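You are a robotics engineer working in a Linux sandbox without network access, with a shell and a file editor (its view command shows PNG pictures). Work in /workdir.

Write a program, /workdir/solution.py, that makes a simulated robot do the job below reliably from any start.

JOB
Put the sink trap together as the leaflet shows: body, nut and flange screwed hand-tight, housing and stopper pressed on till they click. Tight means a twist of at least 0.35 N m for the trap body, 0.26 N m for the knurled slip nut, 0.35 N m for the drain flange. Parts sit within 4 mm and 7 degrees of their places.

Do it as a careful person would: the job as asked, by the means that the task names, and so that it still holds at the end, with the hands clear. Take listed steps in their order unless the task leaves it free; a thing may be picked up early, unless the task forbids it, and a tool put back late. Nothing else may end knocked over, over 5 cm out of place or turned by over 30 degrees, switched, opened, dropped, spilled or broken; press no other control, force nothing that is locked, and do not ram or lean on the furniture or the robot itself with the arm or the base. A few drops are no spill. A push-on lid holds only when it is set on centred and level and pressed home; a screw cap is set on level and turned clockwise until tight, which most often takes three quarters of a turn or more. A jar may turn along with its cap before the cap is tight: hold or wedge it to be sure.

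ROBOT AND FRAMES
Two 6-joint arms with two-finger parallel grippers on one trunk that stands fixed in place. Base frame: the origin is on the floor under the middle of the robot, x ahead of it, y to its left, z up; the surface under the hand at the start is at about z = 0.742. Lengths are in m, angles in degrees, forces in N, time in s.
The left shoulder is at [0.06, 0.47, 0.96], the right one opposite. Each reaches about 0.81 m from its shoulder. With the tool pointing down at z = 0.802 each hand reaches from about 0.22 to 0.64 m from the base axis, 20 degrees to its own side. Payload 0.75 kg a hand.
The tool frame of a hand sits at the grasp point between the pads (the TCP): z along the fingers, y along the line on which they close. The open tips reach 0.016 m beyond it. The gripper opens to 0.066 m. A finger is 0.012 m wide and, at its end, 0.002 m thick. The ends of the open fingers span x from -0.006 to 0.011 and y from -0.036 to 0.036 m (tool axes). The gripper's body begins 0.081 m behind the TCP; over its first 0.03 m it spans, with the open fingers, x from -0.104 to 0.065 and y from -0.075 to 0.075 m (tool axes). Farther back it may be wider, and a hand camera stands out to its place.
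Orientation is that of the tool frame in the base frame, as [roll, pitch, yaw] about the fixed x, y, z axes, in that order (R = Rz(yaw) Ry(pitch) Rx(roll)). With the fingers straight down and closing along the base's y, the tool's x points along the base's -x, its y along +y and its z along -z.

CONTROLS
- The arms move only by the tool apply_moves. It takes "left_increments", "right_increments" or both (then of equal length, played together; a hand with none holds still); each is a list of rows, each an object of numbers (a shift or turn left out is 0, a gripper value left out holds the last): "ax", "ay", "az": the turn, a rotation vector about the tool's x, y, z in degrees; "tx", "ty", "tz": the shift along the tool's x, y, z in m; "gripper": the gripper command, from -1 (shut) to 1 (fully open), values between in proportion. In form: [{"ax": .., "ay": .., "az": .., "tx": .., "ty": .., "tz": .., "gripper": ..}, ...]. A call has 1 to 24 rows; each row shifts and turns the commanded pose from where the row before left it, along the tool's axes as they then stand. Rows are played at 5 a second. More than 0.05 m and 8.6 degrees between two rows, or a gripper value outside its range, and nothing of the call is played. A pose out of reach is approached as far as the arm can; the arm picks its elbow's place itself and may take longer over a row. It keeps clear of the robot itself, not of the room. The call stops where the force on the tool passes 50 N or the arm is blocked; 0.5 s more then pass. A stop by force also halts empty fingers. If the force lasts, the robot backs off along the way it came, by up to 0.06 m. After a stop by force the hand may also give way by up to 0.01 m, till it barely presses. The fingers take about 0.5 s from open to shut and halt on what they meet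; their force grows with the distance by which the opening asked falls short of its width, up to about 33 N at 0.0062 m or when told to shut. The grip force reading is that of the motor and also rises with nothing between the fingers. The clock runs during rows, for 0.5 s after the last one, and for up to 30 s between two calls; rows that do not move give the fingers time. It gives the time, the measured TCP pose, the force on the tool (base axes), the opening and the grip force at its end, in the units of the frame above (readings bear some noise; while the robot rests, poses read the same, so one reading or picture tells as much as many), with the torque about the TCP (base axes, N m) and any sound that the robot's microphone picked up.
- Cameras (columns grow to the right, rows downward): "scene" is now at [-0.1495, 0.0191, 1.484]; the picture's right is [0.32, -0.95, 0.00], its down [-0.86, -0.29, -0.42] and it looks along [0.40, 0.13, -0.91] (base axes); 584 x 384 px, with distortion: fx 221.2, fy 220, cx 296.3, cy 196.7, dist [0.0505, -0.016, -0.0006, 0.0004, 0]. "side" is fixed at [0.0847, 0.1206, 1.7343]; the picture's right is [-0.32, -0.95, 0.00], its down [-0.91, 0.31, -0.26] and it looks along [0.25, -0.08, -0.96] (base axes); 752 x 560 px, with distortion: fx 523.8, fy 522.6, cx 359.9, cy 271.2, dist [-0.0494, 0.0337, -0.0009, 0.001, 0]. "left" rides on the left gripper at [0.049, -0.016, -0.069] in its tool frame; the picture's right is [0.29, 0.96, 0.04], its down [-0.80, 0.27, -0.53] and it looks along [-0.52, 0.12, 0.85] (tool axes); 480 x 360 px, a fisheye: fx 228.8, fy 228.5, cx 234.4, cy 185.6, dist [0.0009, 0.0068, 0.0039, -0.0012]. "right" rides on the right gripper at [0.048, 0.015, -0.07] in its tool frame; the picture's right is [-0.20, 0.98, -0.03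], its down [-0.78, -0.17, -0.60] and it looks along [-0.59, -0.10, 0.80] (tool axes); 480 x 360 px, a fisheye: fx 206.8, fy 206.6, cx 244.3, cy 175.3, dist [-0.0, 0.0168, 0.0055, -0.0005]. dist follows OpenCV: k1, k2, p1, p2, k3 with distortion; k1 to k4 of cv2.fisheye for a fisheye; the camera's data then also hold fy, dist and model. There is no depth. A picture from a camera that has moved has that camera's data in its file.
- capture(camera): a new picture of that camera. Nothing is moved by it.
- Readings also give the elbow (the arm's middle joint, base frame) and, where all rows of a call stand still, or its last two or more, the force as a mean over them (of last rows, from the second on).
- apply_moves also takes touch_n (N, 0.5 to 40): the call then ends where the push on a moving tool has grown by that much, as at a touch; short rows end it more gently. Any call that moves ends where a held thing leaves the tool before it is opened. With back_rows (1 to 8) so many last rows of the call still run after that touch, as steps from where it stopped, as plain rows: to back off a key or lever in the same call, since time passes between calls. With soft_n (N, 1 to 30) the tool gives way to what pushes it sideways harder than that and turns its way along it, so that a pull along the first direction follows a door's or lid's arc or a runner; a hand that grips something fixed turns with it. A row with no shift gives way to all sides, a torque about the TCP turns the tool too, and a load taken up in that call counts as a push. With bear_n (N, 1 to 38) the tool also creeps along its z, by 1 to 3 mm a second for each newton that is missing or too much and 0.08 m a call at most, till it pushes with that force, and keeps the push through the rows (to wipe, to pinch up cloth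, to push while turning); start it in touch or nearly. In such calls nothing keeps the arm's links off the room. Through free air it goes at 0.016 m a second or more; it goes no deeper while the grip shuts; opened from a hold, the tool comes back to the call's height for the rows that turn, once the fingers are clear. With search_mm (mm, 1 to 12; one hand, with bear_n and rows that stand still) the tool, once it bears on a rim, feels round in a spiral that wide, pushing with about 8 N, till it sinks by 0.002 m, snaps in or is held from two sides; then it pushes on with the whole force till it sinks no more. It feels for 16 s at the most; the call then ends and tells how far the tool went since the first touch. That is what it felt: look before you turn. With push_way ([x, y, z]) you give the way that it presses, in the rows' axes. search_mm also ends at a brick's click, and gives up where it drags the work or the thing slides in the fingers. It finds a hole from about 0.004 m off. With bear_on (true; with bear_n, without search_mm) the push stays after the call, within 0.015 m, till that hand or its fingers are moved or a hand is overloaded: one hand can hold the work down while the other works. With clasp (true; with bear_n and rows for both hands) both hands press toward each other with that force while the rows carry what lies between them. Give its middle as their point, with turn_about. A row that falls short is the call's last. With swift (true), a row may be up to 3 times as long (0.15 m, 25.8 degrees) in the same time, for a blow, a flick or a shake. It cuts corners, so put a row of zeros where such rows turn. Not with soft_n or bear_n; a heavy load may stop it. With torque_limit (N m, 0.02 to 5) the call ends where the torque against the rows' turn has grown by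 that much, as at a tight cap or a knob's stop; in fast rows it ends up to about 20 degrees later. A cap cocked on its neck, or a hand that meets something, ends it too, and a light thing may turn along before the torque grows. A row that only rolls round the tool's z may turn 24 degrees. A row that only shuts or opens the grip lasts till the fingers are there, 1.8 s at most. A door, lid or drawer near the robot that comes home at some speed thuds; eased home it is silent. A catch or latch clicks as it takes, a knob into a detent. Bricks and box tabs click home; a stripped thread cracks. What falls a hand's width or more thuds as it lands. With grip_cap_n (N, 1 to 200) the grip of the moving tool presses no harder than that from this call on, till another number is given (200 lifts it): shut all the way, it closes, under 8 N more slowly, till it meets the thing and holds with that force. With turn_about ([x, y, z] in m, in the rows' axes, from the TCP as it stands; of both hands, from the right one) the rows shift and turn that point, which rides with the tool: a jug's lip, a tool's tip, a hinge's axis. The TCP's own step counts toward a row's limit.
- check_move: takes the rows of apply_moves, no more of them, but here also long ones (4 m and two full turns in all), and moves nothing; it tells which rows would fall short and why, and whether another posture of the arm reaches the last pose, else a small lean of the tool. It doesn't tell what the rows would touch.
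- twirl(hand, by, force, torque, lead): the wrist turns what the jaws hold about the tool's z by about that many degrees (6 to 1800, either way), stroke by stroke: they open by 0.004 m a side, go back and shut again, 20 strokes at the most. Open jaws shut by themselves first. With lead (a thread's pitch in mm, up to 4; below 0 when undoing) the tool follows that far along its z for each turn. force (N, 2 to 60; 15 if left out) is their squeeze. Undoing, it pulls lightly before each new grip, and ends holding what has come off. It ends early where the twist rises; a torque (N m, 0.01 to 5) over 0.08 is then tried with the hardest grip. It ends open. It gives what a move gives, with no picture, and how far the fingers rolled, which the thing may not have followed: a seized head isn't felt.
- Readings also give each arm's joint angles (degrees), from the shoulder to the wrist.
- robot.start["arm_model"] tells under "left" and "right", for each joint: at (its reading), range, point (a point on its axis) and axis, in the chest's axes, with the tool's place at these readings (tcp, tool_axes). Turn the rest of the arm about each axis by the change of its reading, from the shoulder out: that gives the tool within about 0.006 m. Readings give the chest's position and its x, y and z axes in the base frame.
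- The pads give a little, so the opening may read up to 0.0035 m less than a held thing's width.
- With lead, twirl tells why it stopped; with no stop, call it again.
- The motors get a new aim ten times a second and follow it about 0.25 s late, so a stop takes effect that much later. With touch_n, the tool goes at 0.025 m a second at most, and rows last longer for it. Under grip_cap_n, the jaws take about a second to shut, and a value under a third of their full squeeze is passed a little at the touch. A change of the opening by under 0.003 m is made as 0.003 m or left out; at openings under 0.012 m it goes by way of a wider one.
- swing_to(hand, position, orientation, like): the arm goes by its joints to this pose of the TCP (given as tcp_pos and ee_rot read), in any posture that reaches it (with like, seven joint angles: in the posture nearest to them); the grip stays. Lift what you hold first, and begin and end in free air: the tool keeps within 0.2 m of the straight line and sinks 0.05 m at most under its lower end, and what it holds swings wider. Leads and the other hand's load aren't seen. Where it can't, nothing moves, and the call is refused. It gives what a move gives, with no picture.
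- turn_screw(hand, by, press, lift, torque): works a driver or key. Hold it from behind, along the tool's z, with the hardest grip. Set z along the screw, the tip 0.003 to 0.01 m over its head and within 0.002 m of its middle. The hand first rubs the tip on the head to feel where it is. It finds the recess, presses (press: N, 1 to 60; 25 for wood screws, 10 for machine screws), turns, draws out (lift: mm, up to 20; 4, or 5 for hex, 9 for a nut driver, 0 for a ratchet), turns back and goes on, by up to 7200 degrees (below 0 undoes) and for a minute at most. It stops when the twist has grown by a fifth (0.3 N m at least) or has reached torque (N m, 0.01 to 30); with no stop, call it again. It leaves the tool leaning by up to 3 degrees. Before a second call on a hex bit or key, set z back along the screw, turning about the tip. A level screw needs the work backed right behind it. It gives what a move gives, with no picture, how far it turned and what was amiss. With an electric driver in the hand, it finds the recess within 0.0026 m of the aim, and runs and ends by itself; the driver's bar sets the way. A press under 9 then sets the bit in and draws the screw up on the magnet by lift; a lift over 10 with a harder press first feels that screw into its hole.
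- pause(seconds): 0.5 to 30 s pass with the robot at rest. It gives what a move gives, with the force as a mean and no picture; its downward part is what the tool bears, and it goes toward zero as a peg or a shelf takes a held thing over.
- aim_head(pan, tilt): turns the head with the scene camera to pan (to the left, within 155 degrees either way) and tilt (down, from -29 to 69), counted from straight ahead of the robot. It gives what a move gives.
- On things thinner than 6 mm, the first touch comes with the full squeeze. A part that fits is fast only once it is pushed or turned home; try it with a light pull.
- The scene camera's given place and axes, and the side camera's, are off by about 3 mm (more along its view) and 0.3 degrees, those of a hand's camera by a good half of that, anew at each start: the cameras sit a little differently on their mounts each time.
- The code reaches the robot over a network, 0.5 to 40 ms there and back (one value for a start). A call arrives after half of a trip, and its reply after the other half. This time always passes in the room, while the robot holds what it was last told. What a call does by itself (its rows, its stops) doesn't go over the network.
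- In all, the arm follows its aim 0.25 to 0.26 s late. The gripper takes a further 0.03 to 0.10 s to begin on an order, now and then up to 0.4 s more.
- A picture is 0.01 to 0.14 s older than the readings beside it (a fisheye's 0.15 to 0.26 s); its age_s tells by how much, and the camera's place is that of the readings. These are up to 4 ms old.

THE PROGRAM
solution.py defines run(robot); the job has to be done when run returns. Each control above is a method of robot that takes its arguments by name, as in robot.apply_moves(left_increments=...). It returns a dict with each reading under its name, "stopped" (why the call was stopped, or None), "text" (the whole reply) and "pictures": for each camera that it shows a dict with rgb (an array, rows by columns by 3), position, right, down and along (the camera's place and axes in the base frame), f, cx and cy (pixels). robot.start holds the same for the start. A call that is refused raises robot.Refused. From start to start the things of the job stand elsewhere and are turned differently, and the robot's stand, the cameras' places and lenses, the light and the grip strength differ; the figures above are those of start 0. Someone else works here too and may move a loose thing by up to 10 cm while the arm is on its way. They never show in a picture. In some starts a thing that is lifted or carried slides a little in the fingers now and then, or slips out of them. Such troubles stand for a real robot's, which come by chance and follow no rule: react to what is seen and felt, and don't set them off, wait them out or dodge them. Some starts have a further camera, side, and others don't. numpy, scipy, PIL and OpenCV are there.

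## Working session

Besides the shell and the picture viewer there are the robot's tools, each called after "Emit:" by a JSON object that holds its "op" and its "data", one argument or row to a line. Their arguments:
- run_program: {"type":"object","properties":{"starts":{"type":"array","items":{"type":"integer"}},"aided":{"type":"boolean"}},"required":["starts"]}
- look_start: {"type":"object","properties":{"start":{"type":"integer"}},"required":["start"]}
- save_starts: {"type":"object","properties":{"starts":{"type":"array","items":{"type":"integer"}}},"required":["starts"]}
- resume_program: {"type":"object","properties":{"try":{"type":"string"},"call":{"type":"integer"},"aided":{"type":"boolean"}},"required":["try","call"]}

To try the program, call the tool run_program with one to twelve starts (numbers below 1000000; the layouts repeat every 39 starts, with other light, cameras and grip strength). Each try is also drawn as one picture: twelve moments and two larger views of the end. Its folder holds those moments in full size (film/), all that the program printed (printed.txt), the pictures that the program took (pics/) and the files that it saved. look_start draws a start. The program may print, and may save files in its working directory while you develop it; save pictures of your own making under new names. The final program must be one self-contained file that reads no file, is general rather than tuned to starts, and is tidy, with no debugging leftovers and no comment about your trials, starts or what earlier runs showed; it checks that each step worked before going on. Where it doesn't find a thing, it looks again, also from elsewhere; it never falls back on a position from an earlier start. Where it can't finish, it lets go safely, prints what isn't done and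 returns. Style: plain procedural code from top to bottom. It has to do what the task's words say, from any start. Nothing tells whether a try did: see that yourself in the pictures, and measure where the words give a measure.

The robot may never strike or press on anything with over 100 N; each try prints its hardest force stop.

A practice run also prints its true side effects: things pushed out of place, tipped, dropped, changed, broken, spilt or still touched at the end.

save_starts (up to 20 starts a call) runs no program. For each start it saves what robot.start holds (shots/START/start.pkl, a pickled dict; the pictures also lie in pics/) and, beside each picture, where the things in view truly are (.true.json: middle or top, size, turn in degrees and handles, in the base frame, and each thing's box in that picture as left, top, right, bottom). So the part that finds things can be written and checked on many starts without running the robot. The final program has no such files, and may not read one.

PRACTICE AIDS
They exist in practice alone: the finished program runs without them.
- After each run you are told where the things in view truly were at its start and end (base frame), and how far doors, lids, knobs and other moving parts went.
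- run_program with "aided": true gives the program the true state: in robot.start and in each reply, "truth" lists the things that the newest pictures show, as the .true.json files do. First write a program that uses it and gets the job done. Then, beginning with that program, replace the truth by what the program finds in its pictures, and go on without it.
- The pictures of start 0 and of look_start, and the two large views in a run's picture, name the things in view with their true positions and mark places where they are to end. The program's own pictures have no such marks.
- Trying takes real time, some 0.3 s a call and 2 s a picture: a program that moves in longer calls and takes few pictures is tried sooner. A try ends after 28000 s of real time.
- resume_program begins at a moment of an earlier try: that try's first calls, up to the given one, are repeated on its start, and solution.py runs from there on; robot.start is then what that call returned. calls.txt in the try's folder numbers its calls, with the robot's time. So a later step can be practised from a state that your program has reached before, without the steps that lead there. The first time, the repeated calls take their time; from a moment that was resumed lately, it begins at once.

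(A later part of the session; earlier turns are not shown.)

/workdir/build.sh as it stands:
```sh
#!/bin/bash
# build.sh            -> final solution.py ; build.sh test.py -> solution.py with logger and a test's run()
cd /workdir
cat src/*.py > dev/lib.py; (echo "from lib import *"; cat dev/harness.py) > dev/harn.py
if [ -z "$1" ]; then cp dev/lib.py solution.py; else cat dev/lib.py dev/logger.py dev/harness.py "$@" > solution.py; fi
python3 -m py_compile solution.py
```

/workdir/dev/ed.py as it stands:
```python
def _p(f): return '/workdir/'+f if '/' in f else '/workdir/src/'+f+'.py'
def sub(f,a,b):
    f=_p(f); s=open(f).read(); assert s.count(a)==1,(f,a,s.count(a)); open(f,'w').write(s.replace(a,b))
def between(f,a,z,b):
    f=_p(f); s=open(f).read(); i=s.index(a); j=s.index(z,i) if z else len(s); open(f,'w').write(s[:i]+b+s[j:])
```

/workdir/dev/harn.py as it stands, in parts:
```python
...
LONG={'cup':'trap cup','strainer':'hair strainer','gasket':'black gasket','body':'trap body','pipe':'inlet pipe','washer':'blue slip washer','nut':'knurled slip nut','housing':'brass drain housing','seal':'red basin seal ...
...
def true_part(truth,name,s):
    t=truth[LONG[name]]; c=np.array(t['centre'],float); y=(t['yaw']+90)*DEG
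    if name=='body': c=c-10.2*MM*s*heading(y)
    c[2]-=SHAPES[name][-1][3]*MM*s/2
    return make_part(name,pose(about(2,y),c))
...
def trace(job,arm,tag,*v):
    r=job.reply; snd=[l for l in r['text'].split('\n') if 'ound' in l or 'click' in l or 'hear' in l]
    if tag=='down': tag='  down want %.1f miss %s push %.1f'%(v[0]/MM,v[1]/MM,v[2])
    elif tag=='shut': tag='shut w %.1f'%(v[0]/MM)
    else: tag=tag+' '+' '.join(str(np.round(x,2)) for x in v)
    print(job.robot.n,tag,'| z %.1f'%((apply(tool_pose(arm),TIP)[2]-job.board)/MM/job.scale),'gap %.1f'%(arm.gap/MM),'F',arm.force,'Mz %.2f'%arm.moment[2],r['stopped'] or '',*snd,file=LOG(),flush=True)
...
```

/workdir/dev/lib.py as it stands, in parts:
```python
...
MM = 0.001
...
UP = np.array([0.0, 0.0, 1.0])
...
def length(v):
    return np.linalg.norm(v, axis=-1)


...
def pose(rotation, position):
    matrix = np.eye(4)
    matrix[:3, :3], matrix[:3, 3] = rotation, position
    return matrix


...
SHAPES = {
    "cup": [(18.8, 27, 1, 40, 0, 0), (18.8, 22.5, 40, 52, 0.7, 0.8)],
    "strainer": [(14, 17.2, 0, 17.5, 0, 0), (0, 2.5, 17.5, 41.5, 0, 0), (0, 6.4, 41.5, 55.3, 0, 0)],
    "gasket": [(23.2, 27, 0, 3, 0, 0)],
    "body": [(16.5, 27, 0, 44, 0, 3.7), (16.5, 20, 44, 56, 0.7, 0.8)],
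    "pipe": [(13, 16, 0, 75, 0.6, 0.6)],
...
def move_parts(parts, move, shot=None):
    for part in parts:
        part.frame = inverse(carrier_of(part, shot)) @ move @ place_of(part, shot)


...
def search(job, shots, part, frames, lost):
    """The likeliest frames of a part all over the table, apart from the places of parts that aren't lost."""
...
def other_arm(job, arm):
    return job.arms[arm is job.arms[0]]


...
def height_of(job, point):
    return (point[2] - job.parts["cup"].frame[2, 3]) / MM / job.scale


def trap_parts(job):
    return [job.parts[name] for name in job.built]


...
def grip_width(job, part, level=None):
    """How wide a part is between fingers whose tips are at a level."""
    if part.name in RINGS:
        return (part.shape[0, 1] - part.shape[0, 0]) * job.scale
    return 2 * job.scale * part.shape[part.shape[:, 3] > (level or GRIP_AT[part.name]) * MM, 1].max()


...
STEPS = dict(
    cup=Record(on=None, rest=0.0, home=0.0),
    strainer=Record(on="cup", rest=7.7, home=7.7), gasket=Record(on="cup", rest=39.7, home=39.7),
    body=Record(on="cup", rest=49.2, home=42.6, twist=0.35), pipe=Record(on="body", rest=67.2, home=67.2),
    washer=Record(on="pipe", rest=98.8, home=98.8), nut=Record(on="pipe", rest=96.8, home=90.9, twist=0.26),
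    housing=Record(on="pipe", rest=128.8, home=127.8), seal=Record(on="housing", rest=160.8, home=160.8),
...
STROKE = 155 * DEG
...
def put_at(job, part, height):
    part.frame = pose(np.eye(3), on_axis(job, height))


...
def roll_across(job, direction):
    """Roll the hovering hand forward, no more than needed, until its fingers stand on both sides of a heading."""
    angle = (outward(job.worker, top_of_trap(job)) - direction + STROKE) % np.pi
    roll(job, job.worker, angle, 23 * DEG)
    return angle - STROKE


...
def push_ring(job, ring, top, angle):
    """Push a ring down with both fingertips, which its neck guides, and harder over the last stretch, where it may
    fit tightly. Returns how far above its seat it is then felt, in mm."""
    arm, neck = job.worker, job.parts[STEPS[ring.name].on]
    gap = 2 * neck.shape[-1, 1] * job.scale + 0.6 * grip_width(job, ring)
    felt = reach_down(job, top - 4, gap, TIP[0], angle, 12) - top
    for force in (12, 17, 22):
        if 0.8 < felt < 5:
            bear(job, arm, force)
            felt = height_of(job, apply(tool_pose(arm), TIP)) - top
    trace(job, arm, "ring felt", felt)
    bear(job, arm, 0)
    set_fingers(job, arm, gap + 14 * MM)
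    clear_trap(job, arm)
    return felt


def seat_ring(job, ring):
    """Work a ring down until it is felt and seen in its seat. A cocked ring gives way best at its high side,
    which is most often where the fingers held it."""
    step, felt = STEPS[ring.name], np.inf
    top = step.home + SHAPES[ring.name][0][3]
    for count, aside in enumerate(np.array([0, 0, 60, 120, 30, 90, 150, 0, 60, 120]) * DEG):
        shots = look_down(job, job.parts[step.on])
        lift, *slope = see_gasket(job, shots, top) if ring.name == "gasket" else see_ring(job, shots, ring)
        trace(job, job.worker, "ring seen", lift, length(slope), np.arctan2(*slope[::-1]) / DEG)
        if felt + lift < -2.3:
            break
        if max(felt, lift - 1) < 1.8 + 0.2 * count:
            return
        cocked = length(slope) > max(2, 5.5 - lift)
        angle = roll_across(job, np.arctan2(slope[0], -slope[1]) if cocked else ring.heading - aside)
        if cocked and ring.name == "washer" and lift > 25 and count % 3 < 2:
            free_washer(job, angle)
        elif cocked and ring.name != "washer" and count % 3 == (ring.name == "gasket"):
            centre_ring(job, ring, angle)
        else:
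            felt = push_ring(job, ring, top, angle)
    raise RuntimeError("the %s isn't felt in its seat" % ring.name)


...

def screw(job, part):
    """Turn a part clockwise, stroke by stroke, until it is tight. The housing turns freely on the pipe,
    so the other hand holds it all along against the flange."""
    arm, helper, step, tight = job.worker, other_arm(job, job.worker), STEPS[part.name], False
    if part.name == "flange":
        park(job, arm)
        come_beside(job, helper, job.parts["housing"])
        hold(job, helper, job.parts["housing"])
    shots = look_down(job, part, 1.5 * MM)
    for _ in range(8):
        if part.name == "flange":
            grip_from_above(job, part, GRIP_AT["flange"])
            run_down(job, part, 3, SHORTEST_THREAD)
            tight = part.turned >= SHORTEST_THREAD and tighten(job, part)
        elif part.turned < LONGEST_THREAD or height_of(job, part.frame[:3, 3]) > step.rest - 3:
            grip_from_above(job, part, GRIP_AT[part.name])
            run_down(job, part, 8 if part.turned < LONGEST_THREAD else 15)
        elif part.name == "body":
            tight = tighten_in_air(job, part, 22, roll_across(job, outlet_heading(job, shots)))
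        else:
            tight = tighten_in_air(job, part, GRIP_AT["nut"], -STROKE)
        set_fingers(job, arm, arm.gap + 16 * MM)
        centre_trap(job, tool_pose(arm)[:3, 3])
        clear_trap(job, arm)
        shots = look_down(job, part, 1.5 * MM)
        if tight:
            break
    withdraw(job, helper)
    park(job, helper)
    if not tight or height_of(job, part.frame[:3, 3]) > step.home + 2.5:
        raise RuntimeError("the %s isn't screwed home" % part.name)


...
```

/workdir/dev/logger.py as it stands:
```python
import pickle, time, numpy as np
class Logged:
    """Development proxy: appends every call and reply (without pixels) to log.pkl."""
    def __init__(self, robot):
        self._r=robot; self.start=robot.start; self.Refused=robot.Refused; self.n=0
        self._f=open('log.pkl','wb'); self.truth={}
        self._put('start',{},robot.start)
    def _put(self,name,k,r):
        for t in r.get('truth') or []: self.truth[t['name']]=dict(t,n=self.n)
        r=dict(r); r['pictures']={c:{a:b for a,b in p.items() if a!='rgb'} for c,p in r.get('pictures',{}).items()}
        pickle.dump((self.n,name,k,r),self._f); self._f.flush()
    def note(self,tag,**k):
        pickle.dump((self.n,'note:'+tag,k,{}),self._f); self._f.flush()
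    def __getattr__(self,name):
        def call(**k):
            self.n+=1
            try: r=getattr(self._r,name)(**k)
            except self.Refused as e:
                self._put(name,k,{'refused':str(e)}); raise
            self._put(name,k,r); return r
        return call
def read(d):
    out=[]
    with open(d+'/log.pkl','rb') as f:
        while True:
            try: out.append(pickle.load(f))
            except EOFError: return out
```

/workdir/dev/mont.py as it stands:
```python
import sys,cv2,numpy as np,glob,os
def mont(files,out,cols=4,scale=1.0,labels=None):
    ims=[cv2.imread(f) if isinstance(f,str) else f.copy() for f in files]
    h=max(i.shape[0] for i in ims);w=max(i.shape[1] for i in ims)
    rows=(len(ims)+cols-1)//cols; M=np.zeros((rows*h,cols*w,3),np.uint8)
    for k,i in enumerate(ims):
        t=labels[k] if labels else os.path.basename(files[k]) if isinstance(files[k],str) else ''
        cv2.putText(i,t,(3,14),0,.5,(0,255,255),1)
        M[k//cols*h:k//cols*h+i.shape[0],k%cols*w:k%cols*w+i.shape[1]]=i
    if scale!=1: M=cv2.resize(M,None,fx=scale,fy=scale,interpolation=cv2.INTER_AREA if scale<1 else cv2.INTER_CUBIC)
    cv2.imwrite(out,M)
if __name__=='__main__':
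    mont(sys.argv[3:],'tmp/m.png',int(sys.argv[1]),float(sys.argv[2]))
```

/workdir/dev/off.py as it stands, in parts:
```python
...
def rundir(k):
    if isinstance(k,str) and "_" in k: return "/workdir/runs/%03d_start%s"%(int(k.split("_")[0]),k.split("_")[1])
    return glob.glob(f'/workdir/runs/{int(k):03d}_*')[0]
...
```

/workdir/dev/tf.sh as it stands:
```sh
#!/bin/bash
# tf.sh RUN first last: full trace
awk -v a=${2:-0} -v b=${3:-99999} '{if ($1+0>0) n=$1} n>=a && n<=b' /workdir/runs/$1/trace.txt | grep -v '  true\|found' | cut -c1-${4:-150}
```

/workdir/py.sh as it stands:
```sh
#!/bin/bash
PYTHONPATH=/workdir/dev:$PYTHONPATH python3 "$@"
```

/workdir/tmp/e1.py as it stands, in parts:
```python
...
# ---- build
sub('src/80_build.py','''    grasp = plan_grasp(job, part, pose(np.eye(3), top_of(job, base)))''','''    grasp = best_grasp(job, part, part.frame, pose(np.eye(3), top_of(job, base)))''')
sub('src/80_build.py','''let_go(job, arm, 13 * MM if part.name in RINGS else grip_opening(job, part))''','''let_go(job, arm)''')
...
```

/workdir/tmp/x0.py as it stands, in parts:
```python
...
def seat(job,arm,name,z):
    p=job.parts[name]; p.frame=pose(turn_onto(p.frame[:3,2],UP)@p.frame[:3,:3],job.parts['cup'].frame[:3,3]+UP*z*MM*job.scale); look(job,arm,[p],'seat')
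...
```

View /workdir/tmp/m.png

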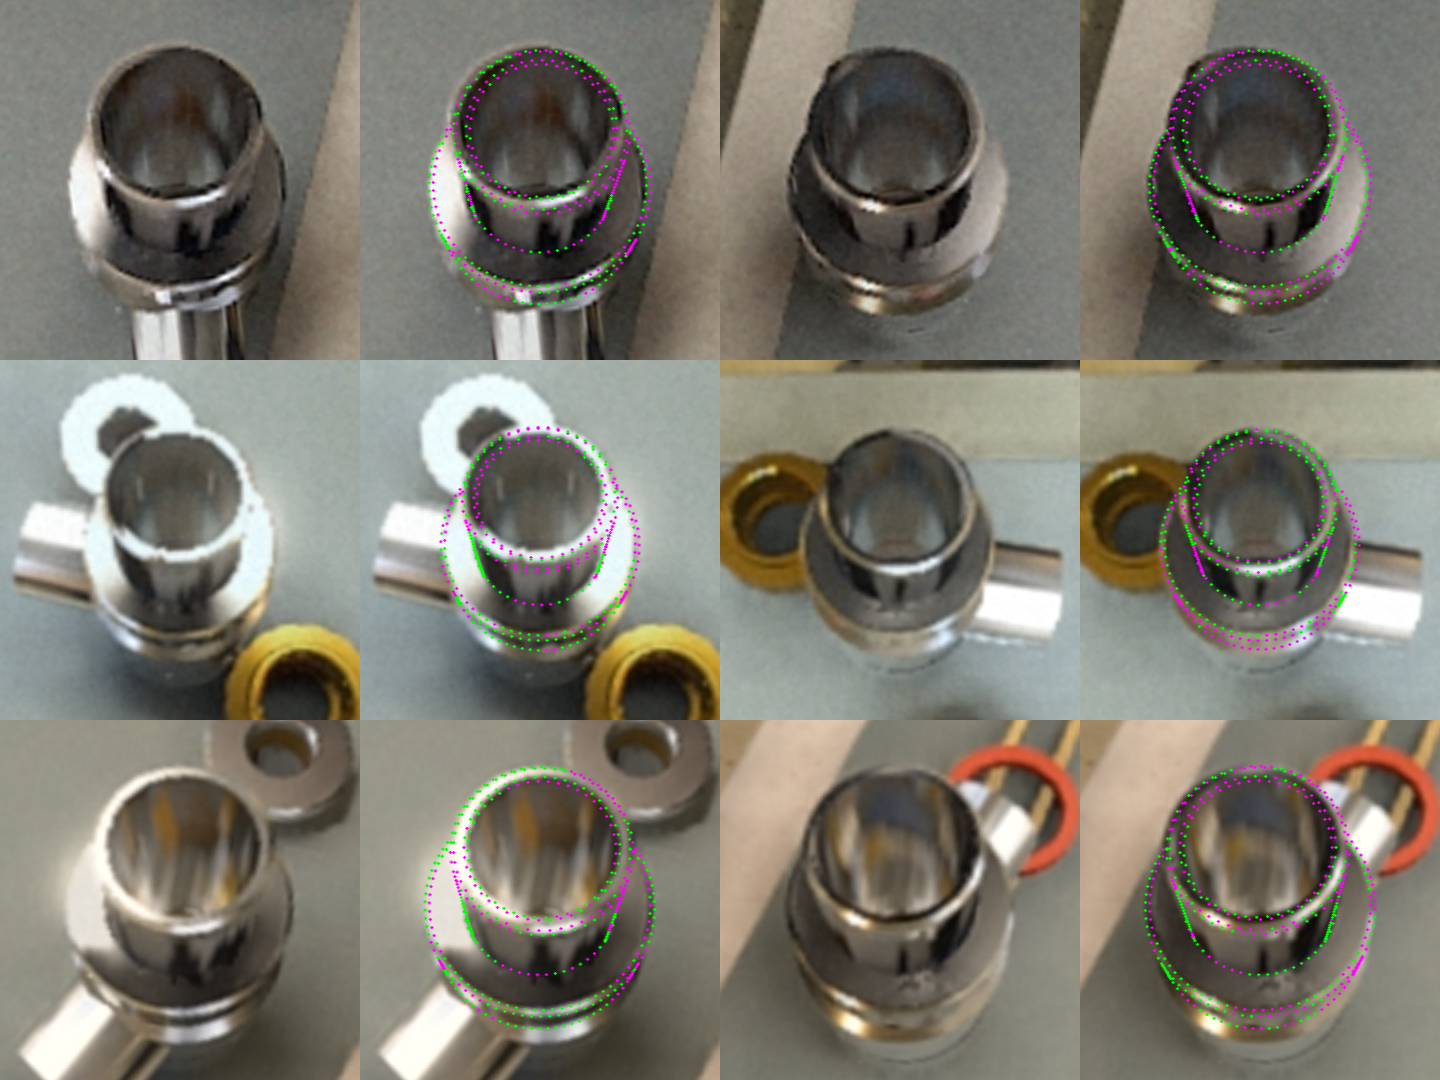

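```bash
cd /workdir && cat > tmp/e.py <<'E'
import sys; sys.path.insert(0,'/workdir/dev')
from ed import *
sub('80_build','gap = 2 * neck.shape[-1, 1] * job.scale + 0.6 * grip_width(job, ring)','gap = (2 * neck.shape[-1, 1] + 0.6 * (ring.shape[0, 1] - ring.shape[0, 0])) * job.scale')
sub('80_build','''        if max(felt, lift - 1) < 1.8 + 0.2 * count:
            return
''','''        if max(felt, lift - 1) < 1.8 + 0.2 * count:
            if ring.name != "gasket":
                move_parts(trap_parts(job), pose(np.eye(3), 0.6 * felt * MM * UP))
            return
''')
sub('80_build','''    """Work a ring down until it is felt and seen in its seat. A cocked ring gives way best at its high side,
    which is most often where the fingers held it."""''','''    """Work a ring down until it is felt and seen in its seat, which also tells how high the trap stands.
    A cocked ring gives way best at its high side, which is most often where the fingers held it."""''')
sub('80_build','def screw(job, part):','''def above_home(job, part):
    """How far a part still has to go down its thread, in mm. The shiny nut's height shows poorly, so it is felt."""
    home = STEPS[part.name].home
    if part.name == "nut" and height_of(job, part.frame[:3, 3]) > home + 2:
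        put_at(job, part, home + push_ring(job, part, home + SHAPES["nut"][0][3], roll_across(job, part.heading)))
    return height_of(job, part.frame[:3, 3]) - home


def screw(job, part):''')
sub('80_build','height_of(job, part.frame[:3, 3]) > step.rest - 3:','above_home(job, part) > 3.2:')
sub('80_build','height_of(job, part.frame[:3, 3]) > step.home + 2.5:','above_home(job, part) > 2.5:')
sub('80_build','arm, helper, step, tight = job.worker, other_arm(job, job.worker), STEPS[part.name], False','arm, helper, tight = job.worker, other_arm(job, job.worker), False')
sub('80_build','SHAPES["nut"][0][3], roll_across(job, part.heading)))','SHAPES["nut"][0][3], -STROKE))')
E
./py.sh tmp/e.py; dev/tf.sh 055_start10 194 349 | grep "ring " | cut -c1-100;  dev/tf.sh 055_start14 660 703 | awk 'NR%3==0' | cut -c1-120; ./build.sh tmp/t0.py
```

```text
247 ring seen 8.0 2.0 0.0 | z 91.4 gap 66.0 F [ 2.20 -4.40 -2.00] Mz 0.02 
283 ring felt 5.46 | z 47.3 gap 50.0 F [ 2.00 -1.60 16.10] Mz 0.01 
291 ring seen 5.5 1.58 -108.43 | z 93.3 gap 64.1 F [ 0.80 -2.40 -1.40] Mz 0.04 
311 ring felt 5.26 | z 47.0 gap 49.1 F [  0.10   0.60  15.20] Mz 0.00 
319 ring seen 5.5 1.58 -108.43 | z 90.2 gap 64.1 F [ 1.50 -0.90 -1.80] Mz 0.00 
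340 ring felt 0.52 | z 42.3 gap 49.0 F [ 1.37 -2.28 20.84] Mz 0.00 
349 ring seen 1.0 2.12 -135.0 | z 88.3 gap 64.0 F [-1.60  3.20  1.10] Mz -0.04 
660 fit washer x1  score 0.47 moved [-0.24  0.66 -0.95] tilt [-1.65 -0.86] z 94.4 | err [ 2.64 -2.85 -2.07] ttilt 0 yaw 
665   down want 2.0 miss [ 0.33 -0.22 10.75] push 0.7 | z 152.0 gap 31.9 F [ 0.70  0.60  0.60] Mz 0.00 
668   down want 2.5 miss [-0.93  0.14  4.19] push 0.0 | z 145.2 gap 31.9 F [-0.50  0.20  1.90] Mz 0.01 
673   down want 2.0 miss [-0.17 -1.64 11.45] push 0.0 | z 152.7 gap 31.9 F [-0.40 -0.80  1.10] Mz 0.02 
676   down want 2.0 miss [ 0.66 -0.08  3.83] push 1.8 | z 144.8 gap 31.9 F [-1.50 -0.80  0.70] Mz 0.02 
679   down want 2.0 miss [ 1.16  0.76 -0.13] push 1.9 | z 140.7 gap 31.9 F [ 0.30  0.00  2.40] Mz 0.04 
684   down want 2.0 miss [-0.62 -1.47  3.13] push 0.0 | z 144.1 gap 31.9 F [-3.50 -4.20  0.00] Mz 0.03 
687   down want 1.6 miss [ 0.18  0.59  1.55] push 3.3 | z 142.4 gap 31.9 F [ 0.10  0.60  0.80] Mz 0.01 
690   down want 2.0 miss [  0.26   0.64  38.28] push 1.2 | z 137.3 gap 31.9 F [ 0.70  0.40  1.70] Mz -0.01 
693   down want 3.4 miss [-0.43 -0.11 29.48] push 0.0 | z 128.1 gap 31.9 F [ 0.60  0.40  1.00] Mz 0.01 
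696   down want 6.0 miss [ 1.24 -0.41 12.06] push 0.1 | z 109.9 gap 31.9 F [-0.70 -0.60  0.90] Mz 0.04 
699   down want 2.0 miss [-0.27  0.43  4.77] push 2.3 | z 102.3 gap 31.9 F [-0.20 -1.10  4.60] Mz 0.01 
702   down want 2.0 miss [ 0.16  0.86  4.40] push 7.9 | z 102.0 gap 32.3 F [  1.70   0.00  13.20] Mz 0.02 
703 ring felt 0.69 | z 102.1 gap 32.3 F [  0.00   1.30  14.70] Mz 0.02 
```

Emit:
{"op": "run_program", "data": {
  "starts": [10,12,15,16],
  "aided": true
}}

```text
start 10: the program ran to its end; ended at 1728 s after 1465 calls; force stops 0; side effects: none; picture: runs/056_start10/film.png
truly, at the start (base frame, m): trap cup middle [0.48, 0.218, 0.771], turned -33.0 degrees; hair strainer middle [0.563, 0.342, 0.773], turned 159.0 degrees; black gasket middle [0.397, 0.423, 0.753], turned 89.0 degrees; inlet pipe middle [0.366, 0.148, 0.783], turned 126.0 degrees; blue slip washer middle [0.39, 0.335, 0.755], turned 71.0 degrees; red basin seal middle [0.407, 0.248, 0.756], turned 93.0 degrees; trap body middle [0.531, 0.045, 0.773], turned -31.0 degrees; knurled slip nut middle [0.323, -0.039, 0.753], turned -92.0 degrees; brass drain housing middle [0.593, 0.162, 0.764], turned -59.0 degrees; drain flange middle [0.609, -0.092, 0.755], turned -86.0 degrees; pop-up stopper middle [0.35, -0.127, 0.758], turned -105.0 degrees; plumbing board middle [0.467, 0.14, 0.745], turned -89.0 degrees
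truly, at the end (base frame, m): trap cup middle [0.362, 0.04, 0.771], turned -139.0 degrees; hair strainer middle [0.363, 0.041, 0.782], turned 84.0 degrees; black gasket middle [0.362, 0.041, 0.787], turned 37.0 degrees; inlet pipe middle [0.362, 0.04, 0.853], turned 143.0 degrees; blue slip washer middle [0.362, 0.04, 0.85], turned -97.0 degrees; red basin seal middle [0.362, 0.041, 0.916], turned 161.0 degrees; trap body middle [0.36, 0.05, 0.818], turned 15.0 degrees; knurled slip nut middle [0.362, 0.04, 0.848], turned -28.0 degrees; brass drain housing middle [0.362, 0.04, 0.898], turned -82.0 degrees; drain flange middle [0.362, 0.04, 0.916], turned 38.0 degrees; pop-up stopper middle [0.362, 0.04, 0.924], turned 145.0 degrees; coral towel middle [0.661, -0.393, 0.76], its own corners [[0.619, -0.28, 0.744], [0.582, -0.388, 0.745], [0.563, -0.508, 0.746], [0.651, -0.299, 0.781]], 29% lying open
off [-5.87 -0.64 -1.66] worst 3.4 scale 1.051 checkpoint 88
cup done at 159 s checkpoint 130
strainer done at 233 s checkpoint 203
gasket done at 326 s checkpoint 281
body done at 622 s checkpoint 532
pipe done at 687 s checkpoint 592
washer done at 780 s checkpoint 675
nut done at 1137 s checkpoint 973
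housing done at 1236 s checkpoint 1064
seal done at 1322 s checkpoint 1136
flange done at 1608 s checkpoint 1375
stopper done at 1715 s checkpoint 1457
The trap is put together.

start 12: the program ran to its end; ended at 1953 s after 1660 calls; force stops 0; side effects: none; picture: runs/056_start12/film.png
truly, at the start (base frame, m): trap cup middle [0.463, -0.059, 0.771], turned 96.0 degrees; hair strainer middle [0.611, 0.069, 0.773], turned 6.0 degrees; black gasket middle [0.469, 0.254, 0.755], turned -88.0 degrees; inlet pipe middle [0.616, 0.018, 0.782], turned -67.0 degrees; blue slip washer middle [0.47, 0.17, 0.757], turned 90.0 degrees; red basin seal middle [0.454, 0.086, 0.757], turned -92.0 degrees; trap body middle [0.614, -0.137, 0.773], turned 12.0 degrees; knurled slip nut middle [0.39, -0.076, 0.755], turned 68.0 degrees; brass drain housing middle [0.385, -0.199, 0.765], turned -145.0 degrees; drain flange middle [0.489, -0.142, 0.756], turned -159.0 degrees; pop-up stopper middle [0.561, -0.299, 0.759], turned 79.0 degrees; plumbing board middle [0.515, -0.035, 0.747], turned -96.0 degrees
truly, at the end (base frame, m): trap cup middle [0.419, -0.144, 0.771], turned 41.0 degrees; hair strainer middle [0.418, -0.143, 0.78], turned -67.0 degrees; black gasket middle [0.419, -0.144, 0.785], turned -63.0 degrees; inlet pipe middle [0.419, -0.144, 0.844], turned -142.0 degrees; blue slip washer middle [0.419, -0.144, 0.842], turned 113.0 degrees; red basin seal middle [0.419, -0.144, 0.9], turned -97.0 degrees; trap body middle [0.41, -0.142, 0.813], turned 75.0 degrees; knurled slip nut middle [0.419, -0.144, 0.84], turned -26.0 degrees; brass drain housing middle [0.419, -0.144, 0.884], turned -165.0 degrees; drain flange middle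 [0.419, -0.144, 0.9], turned -71.0 degrees; pop-up stopper middle [0.419, -0.144, 0.908], turned 101.0 degrees; coral towel middle [0.651, -0.585, 0.762], its own corners [[0.621, -0.469, 0.747], [0.572, -0.573, 0.747], [0.541, -0.689, 0.748], [0.651, -0.491, 0.783]], 29% lying open
off [ 6.50  2.56 -3.65] worst 3.5 scale 0.942 checkpoint 88
cup done at 153 s checkpoint 128
strainer done at 236 s checkpoint 190
gasket done at 351 s checkpoint 272
body done at 672 s checkpoint 544
pipe done at 759 s checkpoint 610
washer done at 962 s checkpoint 780
nut done at 1318 s checkpoint 1093
housing done at 1398 s checkpoint 1166
seal done at 1494 s checkpoint 1248
flange done at 1843 s checkpoint 1565
stopper done at 1936 s checkpoint 1652
The trap is put together.

start 15: the program ran to its end; ended at 1918 s after 1643 calls; force stops 0; side effects: none; picture: runs/056_start15/film.png
truly, at the start (base frame, m): trap cup middle [0.439, 0.06, 0.781], turned 40.0 degrees; hair strainer middle [0.5, 0.092, 0.783], turned -117.0 degrees; black gasket middle [0.374, 0.274, 0.762], turned -86.0 degrees; inlet pipe middle [0.311, 0.137, 0.793], turned -28.0 degrees; blue slip washer middle [0.37, 0.196, 0.764], turned 98.0 degrees; red basin seal middle [0.367, 0.112, 0.764], turned 88.0 degrees; trap body middle [0.527, -0.007, 0.783], turned -160.0 degrees; knurled slip nut middle [0.556, -0.195, 0.763], turned -154.0 degrees; brass drain housing middle [0.37, -0.099, 0.774], turned 128.0 degrees; drain flange middle [0.344, -0.192, 0.764], turned -88.0 degrees; pop-up stopper middle [0.254, -0.226, 0.766], turned -92.0 degrees; plumbing board middle [0.428, -0.009, 0.754], turned -92.0 degrees
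truly, at the end (base frame, m): trap cup middle [0.34, 0.03, 0.781], turned -73.0 degrees; hair strainer middle [0.341, 0.029, 0.791], turned -133.0 degrees; black gasket middle [0.34, 0.029, 0.797], turned -108.0 degrees; inlet pipe middle [0.34, 0.03, 0.865], turned -26.0 degrees; blue slip washer middle [0.34, 0.03, 0.862], turned 142.0 degrees; red basin seal middle [0.341, 0.029, 0.929], turned 108.0 degrees; trap body middle [0.335, 0.04, 0.829], turned 24.0 degrees; knurled slip nut middle [0.34, 0.03, 0.86], turned 59.0 degrees; brass drain housing middle [0.34, 0.03, 0.911], turned 94.0 degrees; drain flange middle [0.34, 0.03, 0.929], turned -34.0 degrees; pop-up stopper middle [0.34, 0.03, 0.937], turned 140.0 degrees; coral towel middle [0.594, -0.551, 0.769], its own corners [[0.558, -0.436, 0.753], [0.515, -0.543, 0.754], [0.491, -0.661, 0.755], [0.589, -0.457, 0.79]], 29% lying open
off [ 5.15 -2.64  0.49] worst 3.3 scale 1.070 checkpoint 88
cup done at 157 s checkpoint 128
strainer done at 210 s checkpoint 183
gasket done at 289 s checkpoint 257
body done at 607 s checkpoint 520
pipe done at 668 s checkpoint 579
washer done at 757 s checkpoint 658
nut done at 1147 s checkpoint 1002
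housing done at 1247 s checkpoint 1083
seal done at 1326 s checkpoint 1151
flange done at 1697 s checkpoint 1485
stopper done at 1905 s checkpoint 1635
The trap is put together.

start 16: the program ran to its end; ended at 1738 s after 1564 calls; force stops 0; side effects: none; picture: runs/056_start16/film.png
truly, at the start (base frame, m): trap cup middle [0.511, 0.063, 0.769], turned -79.0 degrees; hair strainer middle [0.283, 0.273, 0.771], turned 46.0 degrees; black gasket middle [0.352, 0.353, 0.75], turned 120.0 degrees; inlet pipe middle [0.517, 0.138, 0.781], turned 147.0 degrees; blue slip washer middle [0.351, 0.264, 0.752], turned -108.0 degrees; red basin seal middle [0.373, 0.198, 0.752], turned 110.0 degrees; trap body middle [0.298, 0.051, 0.771], turned 100.0 degrees; knurled slip nut middle [0.308, -0.013, 0.751], turned 20.0 degrees; brass drain housing middle [0.501, -0.159, 0.762], turned -29.0 degrees; drain flange middle [0.405, 0.0, 0.752], turned -109.0 degrees; pop-up stopper middle [0.527, -0.026, 0.756], turned -135.0 degrees; plumbing board middle [0.436, 0.075, 0.742], turned -86.0 degrees; sink trap leaflet middle [0.741, 0.191, 0.868], turned -94.0 degrees
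truly, at the end (base frame, m): trap cup middle [0.392, 0.102, 0.769], turned 3.0 degrees; hair strainer middle [0.392, 0.101, 0.78], turned 21.0 degrees; black gasket middle [0.392, 0.101, 0.786], turned 121.0 degrees; inlet pipe middle [0.392, 0.101, 0.854], turned 112.0 degrees; blue slip washer middle [0.392, 0.102, 0.851], turned -125.0 degrees; red basin seal middle [0.392, 0.1, 0.919], turned 108.0 degrees; trap body middle [0.402, 0.099, 0.818], turned -104.0 degrees; knurled slip nut middle [0.392, 0.102, 0.849], turned 115.0 degrees; brass drain housing middle [0.392, 0.101, 0.9], turned -77.0 degrees; drain flange middle [0.392, 0.101, 0.919], turned -7.0 degrees; pop-up stopper middle [0.392, 0.101, 0.927], turned -137.0 degrees; coral towel middle [0.661, -0.445, 0.757], its own corners [[0.613, -0.335, 0.741], [0.582, -0.446, 0.742], [0.571, -0.566, 0.743], [0.646, -0.352, 0.778]], 29% lying open
off [ 3.94  0.94 -0.94] worst 2.9 scale 1.082 checkpoint 88
cup done at 157 s checkpoint 131
strainer done at 210 s checkpoint 185
gasket done at 296 s checkpoint 265
body done at 603 s checkpoint 540
pipe done at 663 s checkpoint 599
washer done at 750 s checkpoint 678
nut done at 1101 s checkpoint 1001
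housing done at 1197 s checkpoint 1083
seal done at 1278 s checkpoint 1152
flange done at 1637 s checkpoint 1482
stopper done at 1725 s checkpoint 1556
The trap is put together.
```

```bash
cd /workdir && cp -r src tmp/src_056 && cat > dev/audit.py <<'E'
from off import *
import re
for k in sys.argv[1:]:
    d=rundir(k); L=read(d); T={}; Y={}; s=None
    pairs=dict(body='cup',nut='body',flange='housing'); hist={p:{} for p in pairs}
    for n,name,kw,r in L:
        now={t['name']:t for t in r.get('truth') or []}; T.update(now)
        if s is None and 'inlet pipe' in now: s=now['inlet pipe']['size'][2]/.075
        for p,ref in pairs.items():
            if LONG[p] in now and LONG[ref] in now: hist[p][n]=now[LONG[ref]]['yaw']-now[LONG[p]]['yaw']
    tw={}; rings={}; rests={}
    for l in open(d+'/trace.txt'):
        w=l.split()
        if '===== take' in l: cur=w[3]
        if w[1]=='turn': tw.setdefault(cur,[]).append((int(w[0]),float(w[2]),float(re.search(r'Mz (\S+)',l)[1]),float(w[5])))
        if w[1]=='ring': rings.setdefault(cur[0],[]).append(w[2][:2] if w[2]=='spread' else w[2][0]+'%.0f'%float(w[3]))
        if w[1]=='rests': rests.setdefault(cur[:3],[]).append(round(float(w[2])))
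    out=[]
    for p,v in tw.items():
        v=np.array(v); after=[y for n,y in hist[p].items() if n>=v[-1,0]]
        out.append('%s %.0f° %.2f/%.2f back %s'%(p,v[-1,1],np.convolve(v[-12:,2],[.5,.5]).max(),np.convolve(-v[-12:,3],[.5,.5]).max(),'%.0f'%((after[0]-after[-1]+180)%360-180) if after else '?'))
    if T:
        c=true_part(T,'cup',s).frame[:3,3]
        e={p:(true_part(T,p,s).frame[:3,3]-c-UP*STEPS[p].home*MM*s)/MM for p in SHAPES}; wp=max(e,key=lambda p:length(e[p])); wt=max(SHAPES,key=lambda p:T[LONG[p]].get('tilt',0))
        out.append('off %s %.1f tilt %s %d'%(wp,length(e[wp]),wt,T[LONG[wt]].get('tilt',0)))
    print(k,' | '.join(out)); print('     ',*[a+':'+' '.join(b) for a,b in rings.items()],{a:b for a,b in rests.items() if len(b)>1} or '')
E
./py.sh dev/audit.py 54_9 54_11 56_10 56_12 56_15 56_16
```

```text
54_9 body 1249° 0.55/0.47 back -4 | nut 1267° 0.47/0.43 back 1 | flange 1055° 0.70/0.61 back 0 | off strainer 1.7 tilt cup 0
      g:s8 f-0 s2 w:s37 f25 s0 f39 s38 s0 f-1 s0 s:s5 s1 f-0 s1 
54_11 body 1281° 0.46/0.40 back -6 | nut 1275° 0.51/0.48 back 0 | flange 1227° 0.51/0.41 back 0 | off pipe 1.1 tilt cup 0
      g:s8 f-0 s1 w:s32 f24 s33 s0 f-2 s0 s:s2 f-2 s0 
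56_10 body 1108° 0.54/0.49 back -1 | nut 1126° 0.51/0.43 back 0 | flange 989° 0.67/0.56 back 0 | off strainer 1.9 tilt cup 0
      g:s6 f1 s1 w:s0 f2 s0 s:s1 f1 s1 
56_12 body 1269° 0.56/0.49 back -4 | nut 1274° 0.52/0.43 back 0 | flange 1271° 0.57/0.49 back -1 | off strainer 1.4 tilt cup 0
      g:s7 f0 s1 w:s4 f2 s3 f2 s0 f2 s1 n:f0 s:s1 f0 s0 
56_15 body 1268° 0.64/0.56 back -2 | nut 1265° 0.38/0.38 back 1 | flange 1258° 0.64/0.55 back 0 | off seal 1.5 tilt cup 0
      g:s6 f0 s1 w:s0 f0 s2 n:f0 s:s0 f0 s0 
56_16 body 1293° 0.69/0.59 back -4 | nut 1296° 0.55/0.47 back 0 | flange 1293° 0.54/0.46 back -1 | off seal 2.1 tilt cup 0
      g:s8 f2 s1 w:s0 f2 s0 s:s0 f1 s0 {'nut': [4, 2]}
```

Emit:
{"op": "run_program", "data": {
  "starts": [17,18,19,20,21],
  "aided": true
}}

```text
start 17: the program ran to its end; ended at 1771 s after 1525 calls; force stops 0; side effects: none; picture: runs/057_start17/film.png
truly, at the start (base frame, m): trap cup middle [0.343, 0.1, 0.764], turned 19.0 degrees; hair strainer middle [0.5, 0.225, 0.766], turned 108.0 degrees; black gasket middle [0.339, 0.404, 0.747], turned -85.0 degrees; inlet pipe middle [0.435, 0.264, 0.776], turned -44.0 degrees; blue slip washer middle [0.349, 0.324, 0.749], turned -98.0 degrees; red basin seal middle [0.352, 0.242, 0.749], turned -87.0 degrees; trap body middle [0.568, 0.065, 0.766], turned -17.0 degrees; knurled slip nut middle [0.321, -0.007, 0.747], turned 76.0 degrees; brass drain housing middle [0.469, -0.055, 0.758], turned 59.0 degrees; drain flange middle [0.409, 0.015, 0.749], turned 85.0 degrees; pop-up stopper middle [0.395, -0.204, 0.752], turned -178.0 degrees; plumbing board middle [0.431, 0.129, 0.739], turned -85.0 degrees
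truly, at the end (base frame, m): trap cup middle [0.364, 0.11, 0.764], turned 167.0 degrees; hair strainer middle [0.363, 0.11, 0.775], turned -171.0 degrees; black gasket middle [0.364, 0.11, 0.78], turned 16.0 degrees; inlet pipe middle [0.364, 0.111, 0.844], turned 48.0 degrees; blue slip washer middle [0.364, 0.111, 0.842], turned 36.0 degrees; red basin seal middle [0.364, 0.111, 0.906], turned -100.0 degrees; trap body middle [0.373, 0.106, 0.81], turned -118.0 degrees; knurled slip nut middle [0.364, 0.11, 0.84], turned -162.0 degrees; brass drain housing middle [0.364, 0.111, 0.889], turned 45.0 degrees; drain flange middle [0.364, 0.111, 0.906], turned 73.0 degrees; pop-up stopper middle [0.364, 0.111, 0.914], turned -19.0 degrees; coral towel middle [0.663, -0.388, 0.753], its own corners [[0.613, -0.279, 0.738], [0.583, -0.389, 0.738], [0.573, -0.51, 0.739], [0.646, -0.295, 0.774]], 29% lying open
off [ 5.23  4.22 -0.38] worst 5.7 scale 1.025 checkpoint 88
cup: the cup doesn't show where it was
   at call 92
cup done at 252 s checkpoint 180
strainer done at 304 s checkpoint 234
gasket done at 386 s checkpoint 309
body done at 694 s checkpoint 572
pipe done at 770 s checkpoint 649
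washer done at 852 s checkpoint 725
nut done at 1201 s checkpoint 1038
housing done at 1294 s checkpoint 1121
seal done at 1370 s checkpoint 1187
flange done at 1659 s checkpoint 1440
stopper done at 1758 s checkpoint 1517
The trap is put together.

start 18: the program ran to its end; ended at 1821 s after 1539 calls; force stops 0; side effects: none; picture: runs/057_start18/film.png
truly, at the start (base frame, m): trap cup middle [0.405, 0.005, 0.78], turned -162.0 degrees; hair strainer middle [0.571, 0.205, 0.782], turned -160.0 degrees; black gasket middle [0.377, 0.288, 0.765], turned -95.0 degrees; inlet pipe middle [0.341, -0.011, 0.791], turned -126.0 degrees; blue slip washer middle [0.371, 0.207, 0.766], turned 83.0 degrees; red basin seal middle [0.366, 0.125, 0.767], turned -85.0 degrees; trap body middle [0.552, -0.031, 0.782], turned -83.0 degrees; knurled slip nut middle [0.468, -0.104, 0.764], turned 121.0 degrees; brass drain housing middle [0.429, -0.172, 0.774], turned 0.0 degrees; drain flange middle [0.303, -0.115, 0.765], turned -10.0 degrees; pop-up stopper middle [0.457, -0.324, 0.768], turned -129.0 degrees; plumbing board middle [0.432, 0.002, 0.756], turned -92.0 degrees
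truly, at the end (base frame, m): trap cup middle [0.39, -0.089, 0.78], turned -168.0 degrees; hair strainer middle [0.39, -0.091, 0.789], turned 102.0 degrees; black gasket middle [0.389, -0.089, 0.794], turned 30.0 degrees; inlet pipe middle [0.389, -0.09, 0.854], turned 159.0 degrees; blue slip washer middle [0.389, -0.09, 0.852], turned -79.0 degrees; red basin seal middle [0.389, -0.09, 0.911], turned -79.0 degrees; trap body middle [0.399, -0.088, 0.822], turned -84.0 degrees; knurled slip nut middle [0.39, -0.089, 0.85], turned -22.0 degrees; brass drain housing middle [0.389, -0.09, 0.895], turned -106.0 degrees; drain flange middle [0.389, -0.09, 0.911], turned 35.0 degrees; pop-up stopper middle [0.389, -0.09, 0.918], turned -101.0 degrees; coral towel middle [0.597, -0.54, 0.771], its own corners [[0.562, -0.426, 0.755], [0.518, -0.532, 0.756], [0.493, -0.65, 0.757], [0.592, -0.446, 0.792]], 29% lying open
off [-1.18 -1.79 -2.07] worst 3.0 scale 0.953 checkpoint 88
cup done at 156 s checkpoint 129
strainer done at 232 s checkpoint 189
gasket done at 340 s checkpoint 267
body done at 644 s checkpoint 526
pipe done at 702 s checkpoint 581
washer done at 822 s checkpoint 672
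nut done at 1140 s checkpoint 953
housing: the right arm was stopped: stopped in row 11 (right hand): the held thing left the tool; the commanded pose is now the measured one
   at call 977
housing done at 1321 s checkpoint 1093
seal done at 1424 s checkpoint 1186
flange done at 1709 s checkpoint 1446
stopper done at 1805 s checkpoint 1531
The trap is put together.

start 19: the program ran to its end; ended at 1707 s after 1437 calls; force stops 0; side effects: none; picture: runs/057_start19/film.png
truly, at the start (base frame, m): trap cup middle [0.532, 0.097, 0.774], turned 62.0 degrees; hair strainer middle [0.508, 0.293, 0.776], turned -22.0 degrees; black gasket middle [0.41, 0.316, 0.757], turned -84.0 degrees; inlet pipe middle [0.385, 0.055, 0.785], turned -159.0 degrees; blue slip washer middle [0.405, 0.231, 0.759], turned -97.0 degrees; red basin seal middle [0.409, 0.146, 0.759], turned 81.0 degrees; trap body middle [0.332, -0.042, 0.776], turned 69.0 degrees; knurled slip nut middle [0.321, -0.163, 0.757], turned 102.0 degrees; brass drain housing middle [0.553, -0.192, 0.767], turned -169.0 degrees; drain flange middle [0.445, -0.169, 0.758], turned -106.0 degrees; pop-up stopper middle [0.446, -0.253, 0.761], turned -4.0 degrees; plumbing board middle [0.472, 0.029, 0.749], turned -91.0 degrees
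truly, at the end (base frame, m): trap cup middle [0.41, -0.09, 0.774], turned 37.0 degrees; hair strainer middle [0.409, -0.092, 0.784], turned 25.0 degrees; black gasket middle [0.41, -0.09, 0.789], turned 77.0 degrees; inlet pipe middle [0.409, -0.09, 0.852], turned 162.0 degrees; blue slip washer middle [0.409, -0.09, 0.849], turned -5.0 degrees; red basin seal middle [0.409, -0.09, 0.912], turned -85.0 degrees; trap body middle [0.403, -0.098, 0.818], turned 142.0 degrees; knurled slip nut middle [0.409, -0.09, 0.848], turned -56.0 degrees; brass drain housing middle [0.409, -0.09, 0.895], turned -162.0 degrees; drain flange middle [0.409, -0.09, 0.912], turned -16.0 degrees; pop-up stopper middle [0.409, -0.09, 0.92], turned -1.0 degrees; coral towel middle [0.649, -0.512, 0.763], its own corners [[0.61, -0.398, 0.748], [0.57, -0.505, 0.748], [0.548, -0.624, 0.749], [0.641, -0.418, 0.784]], 29% lying open
off [ 4.38  0.51  5.26] worst 2.7 scale 1.000 checkpoint 88
cup done at 159 s checkpoint 130
strainer done at 236 s checkpoint 191
gasket done at 350 s checkpoint 274
body done at 607 s checkpoint 493
pipe done at 670 s checkpoint 552
washer done at 784 s checkpoint 637
nut done at 1108 s checkpoint 925
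housing done at 1204 s checkpoint 1014
seal done at 1316 s checkpoint 1097
flange done at 1611 s checkpoint 1357
stopper done at 1691 s checkpoint 1429
The trap is put together.

start 20: the program ran to its end; ended at 1794 s after 1503 calls; force stops 0; side effects: none; picture: runs/057_start20/film.png
truly, at the start (base frame, m): trap cup middle [0.474, 0.015, 0.774], turned 4.0 degrees; hair strainer middle [0.573, 0.197, 0.777], turned 64.0 degrees; black gasket middle [0.379, 0.315, 0.757], turned -100.0 degrees; inlet pipe middle [0.439, 0.127, 0.786], turned -85.0 degrees; blue slip washer middle [0.374, 0.229, 0.758], turned 71.0 degrees; red basin seal middle [0.377, 0.147, 0.759], turned 69.0 degrees; trap body middle [0.551, -0.013, 0.777], turned -5.0 degrees; knurled slip nut middle [0.521, -0.287, 0.757], turned 144.0 degrees; brass drain housing middle [0.438, -0.19, 0.768], turned -139.0 degrees; drain flange middle [0.495, -0.083, 0.759], turned 86.0 degrees; pop-up stopper middle [0.318, -0.041, 0.762], turned -115.0 degrees; plumbing board middle [0.422, 0.018, 0.749], turned -95.0 degrees
truly, at the end (base frame, m): trap cup middle [0.358, 0.067, 0.774], turned -108.0 degrees; hair strainer middle [0.357, 0.066, 0.785], turned -57.0 degrees; black gasket middle [0.358, 0.066, 0.79], turned 153.0 degrees; inlet pipe middle [0.357, 0.067, 0.855], turned -65.0 degrees; blue slip washer middle [0.357, 0.067, 0.853], turned 21.0 degrees; red basin seal middle [0.357, 0.067, 0.917], turned 90.0 degrees; trap body middle [0.367, 0.071, 0.821], turned -65.0 degrees; knurled slip nut middle [0.358, 0.067, 0.851], turned 39.0 degrees; brass drain housing middle [0.357, 0.067, 0.899], turned 126.0 degrees; drain flange middle [0.357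, 0.067, 0.917], turned 121.0 degrees; pop-up stopper middle [0.357, 0.067, 0.925], turned 179.0 degrees; coral towel middle [0.566, -0.53, 0.764], its own corners [[0.535, -0.414, 0.748], [0.487, -0.519, 0.748], [0.458, -0.636, 0.749], [0.565, -0.436, 0.785]], 29% lying open
off [ 4.53  2.55  4.49] worst 5.4 scale 1.030 checkpoint 88
cup done at 159 s checkpoint 130
strainer done at 217 s checkpoint 187
gasket done at 316 s checkpoint 278
body done at 650 s checkpoint 556
pipe done at 713 s checkpoint 613
washer done at 801 s checkpoint 692
nut: the nut doesn't show where it was
   at call 698
nut done at 1234 s checkpoint 1028
housing done at 1340 s checkpoint 1112
seal done at 1420 s checkpoint 1178
flange done at 1705 s checkpoint 1426
stopper done at 1780 s checkpoint 1495
The trap is put together.

start 21: the program ran to its end; ended at 1816 s after 1551 calls; force stops 0; side effects: none; picture: runs/057_start21/film.png
truly, at the start (base frame, m): trap cup middle [0.395, 0.06, 0.767], turned 23.0 degrees; hair strainer middle [0.498, 0.035, 0.769], turned 154.0 degrees; black gasket middle [0.398, 0.349, 0.751], turned 93.0 degrees; inlet pipe middle [0.504, 0.222, 0.778], turned -51.0 degrees; blue slip washer middle [0.391, 0.256, 0.752], turned 76.0 degrees; red basin seal middle [0.397, 0.172, 0.753], turned 81.0 degrees; trap body middle [0.343, -0.058, 0.769], turned -155.0 degrees; knurled slip nut middle [0.305, 0.07, 0.749], turned -6.0 degrees; brass drain housing middle [0.542, -0.135, 0.761], turned -12.0 degrees; drain flange middle [0.603, -0.001, 0.752], turned -110.0 degrees; pop-up stopper middle [0.404, -0.276, 0.755], turned -28.0 degrees; plumbing board middle [0.462, 0.055, 0.743], turned -91.0 degrees
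truly, at the end (base frame, m): trap cup middle [0.395, 0.078, 0.767], turned 30.0 degrees; hair strainer middle [0.394, 0.077, 0.777], turned 138.0 degrees; black gasket middle [0.395, 0.078, 0.782], turned 72.0 degrees; inlet pipe middle [0.394, 0.078, 0.843], turned -78.0 degrees; blue slip washer middle [0.395, 0.078, 0.841], turned 52.0 degrees; red basin seal middle [0.395, 0.078, 0.901], turned 93.0 degrees; trap body middle [0.4, 0.087, 0.811], turned -30.0 degrees; knurled slip nut middle [0.395, 0.078, 0.839], turned 32.0 degrees; brass drain housing middle [0.394, 0.078, 0.885], turned 12.0 degrees; drain flange middle [0.394, 0.078, 0.901], turned -48.0 degrees; pop-up stopper middle [0.394, 0.078, 0.909], turned 166.0 degrees; coral towel middle [0.634, -0.486, 0.758], its own corners [[0.596, -0.372, 0.742], [0.555, -0.479, 0.743], [0.532, -0.597, 0.744], [0.627, -0.392, 0.779]], 29% lying open
off [ 3.15 -0.70  0.01] worst 2.4 scale 0.973 checkpoint 88
cup done at 157 s checkpoint 128
strainer done at 212 s checkpoint 183
gasket done at 303 s checkpoint 262
body done at 628 s checkpoint 538
pipe done at 689 s checkpoint 597
washer done at 783 s checkpoint 681
nut done at 1149 s checkpoint 997
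housing done at 1248 s checkpoint 1079
seal done at 1327 s checkpoint 1145
flange done at 1698 s checkpoint 1469
stopper done at 1802 s checkpoint 1543
The trap is put together.
```

```bash
cd /workdir && ./py.sh dev/audit.py 57_17 57_18 57_19 57_20 57_21; ./py.sh tmp/s1.py 56_15 nut body 700 1002;  ./py.sh tmp/s1.py 54_11 body cup 380 604
```

```text
57_17 body 1138° 0.54/0.51 back -3 | nut 1263° 0.47/0.40 back 0 | flange 1052° 0.68/0.59 back 0 | off strainer 1.7 tilt cup 0
      g:s8 f0 s0 w:s0 f1 s0 s:s1 f0 s1 
57_18 body 1174° 0.55/0.46 back -1 | nut 1117° 0.49/0.45 back 0 | flange 1125° 0.59/0.57 back 1 | off strainer 2.0 tilt cup 0
      g:s6 f1 s1 w:s0 f-0 s1 s:s3 f-0 s1 {'sto': [10, -2]}
57_19 body 1114° 0.56/0.51 back -6 | nut 1106° 0.70/0.64 back 0 | flange 963° 0.65/0.56 back 0 | off strainer 2.3 tilt cup 0
      g:s8 f-2 s1 w:s0 f-2 s0 n:f-0 s:s3 f-2 s1 
57_20 body 1118° 0.71/0.66 back -4 | nut 1119° 0.53/0.47 back 0 | flange 1071° 0.58/0.53 back -1 | off strainer 2.0 tilt cup 0
      g:s6 f1 s1 w:s0 f1 s0 s:s1 f0 s1 
57_21 body 1339° 0.59/0.50 back -4 | nut 1333° 0.48/0.42 back 1 | flange 1330° 0.54/0.49 back 0 | off strainer 1.7 tilt cup 0
      g:s4 f1 s0 w:s3 f0 s3 s:s2 f1 s1 
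712 rests 1.83 | z 101.3 gap 52.2 F [-3.80 -7.70  6.80] Mz - true 1 z98.0 t1/1
762 turned 309 n 7 tw 4 5 4 4 8 6 -1 true 308 z96.1 t1/1 seen 96.8
801 turned 619 n 7 tw 7 5 3 5 7 4 3 true 616 z94.2 t0/0 seen 95.6
840 turned 929 n 7 tw 5 7 3 3 5 2 6 true 924 z92.4 t0/0 seen 93.9
880 turned 1238 n 7 tw 4 9 3 3 5 3 13 true 1232 z90.5 t0/0 seen 93.1
980 turned 1264 n 11 tw 22 22 27 31 30 31 38 30 35 36 39 true 1252 z90.5 t1/1 seen 91.6
409 turned 310 n 7 tw 3 3 5 3 6 5 6 true 299 z47.4 t0/0 seen 45.9
441 turned 620 n 7 tw 0 4 5 1 4 2 6 true 599 z46.3 t0/0 seen 44.3
473 turned 930 n 7 tw 3 4 4 2 2 5 1 true 906 z44.2 t0/0 seen 43.0
505 turned 1240 n 7 tw 1 1 7 7 5 4 20 true 1197 z43.1 t0/0 seen 41.1
582 turned 1280 n 14 tw 43 36 30 21 -1 22 46 46 40 4 24 27 31 34 true 1197 z43.1 t1/1 seen 42.1
```

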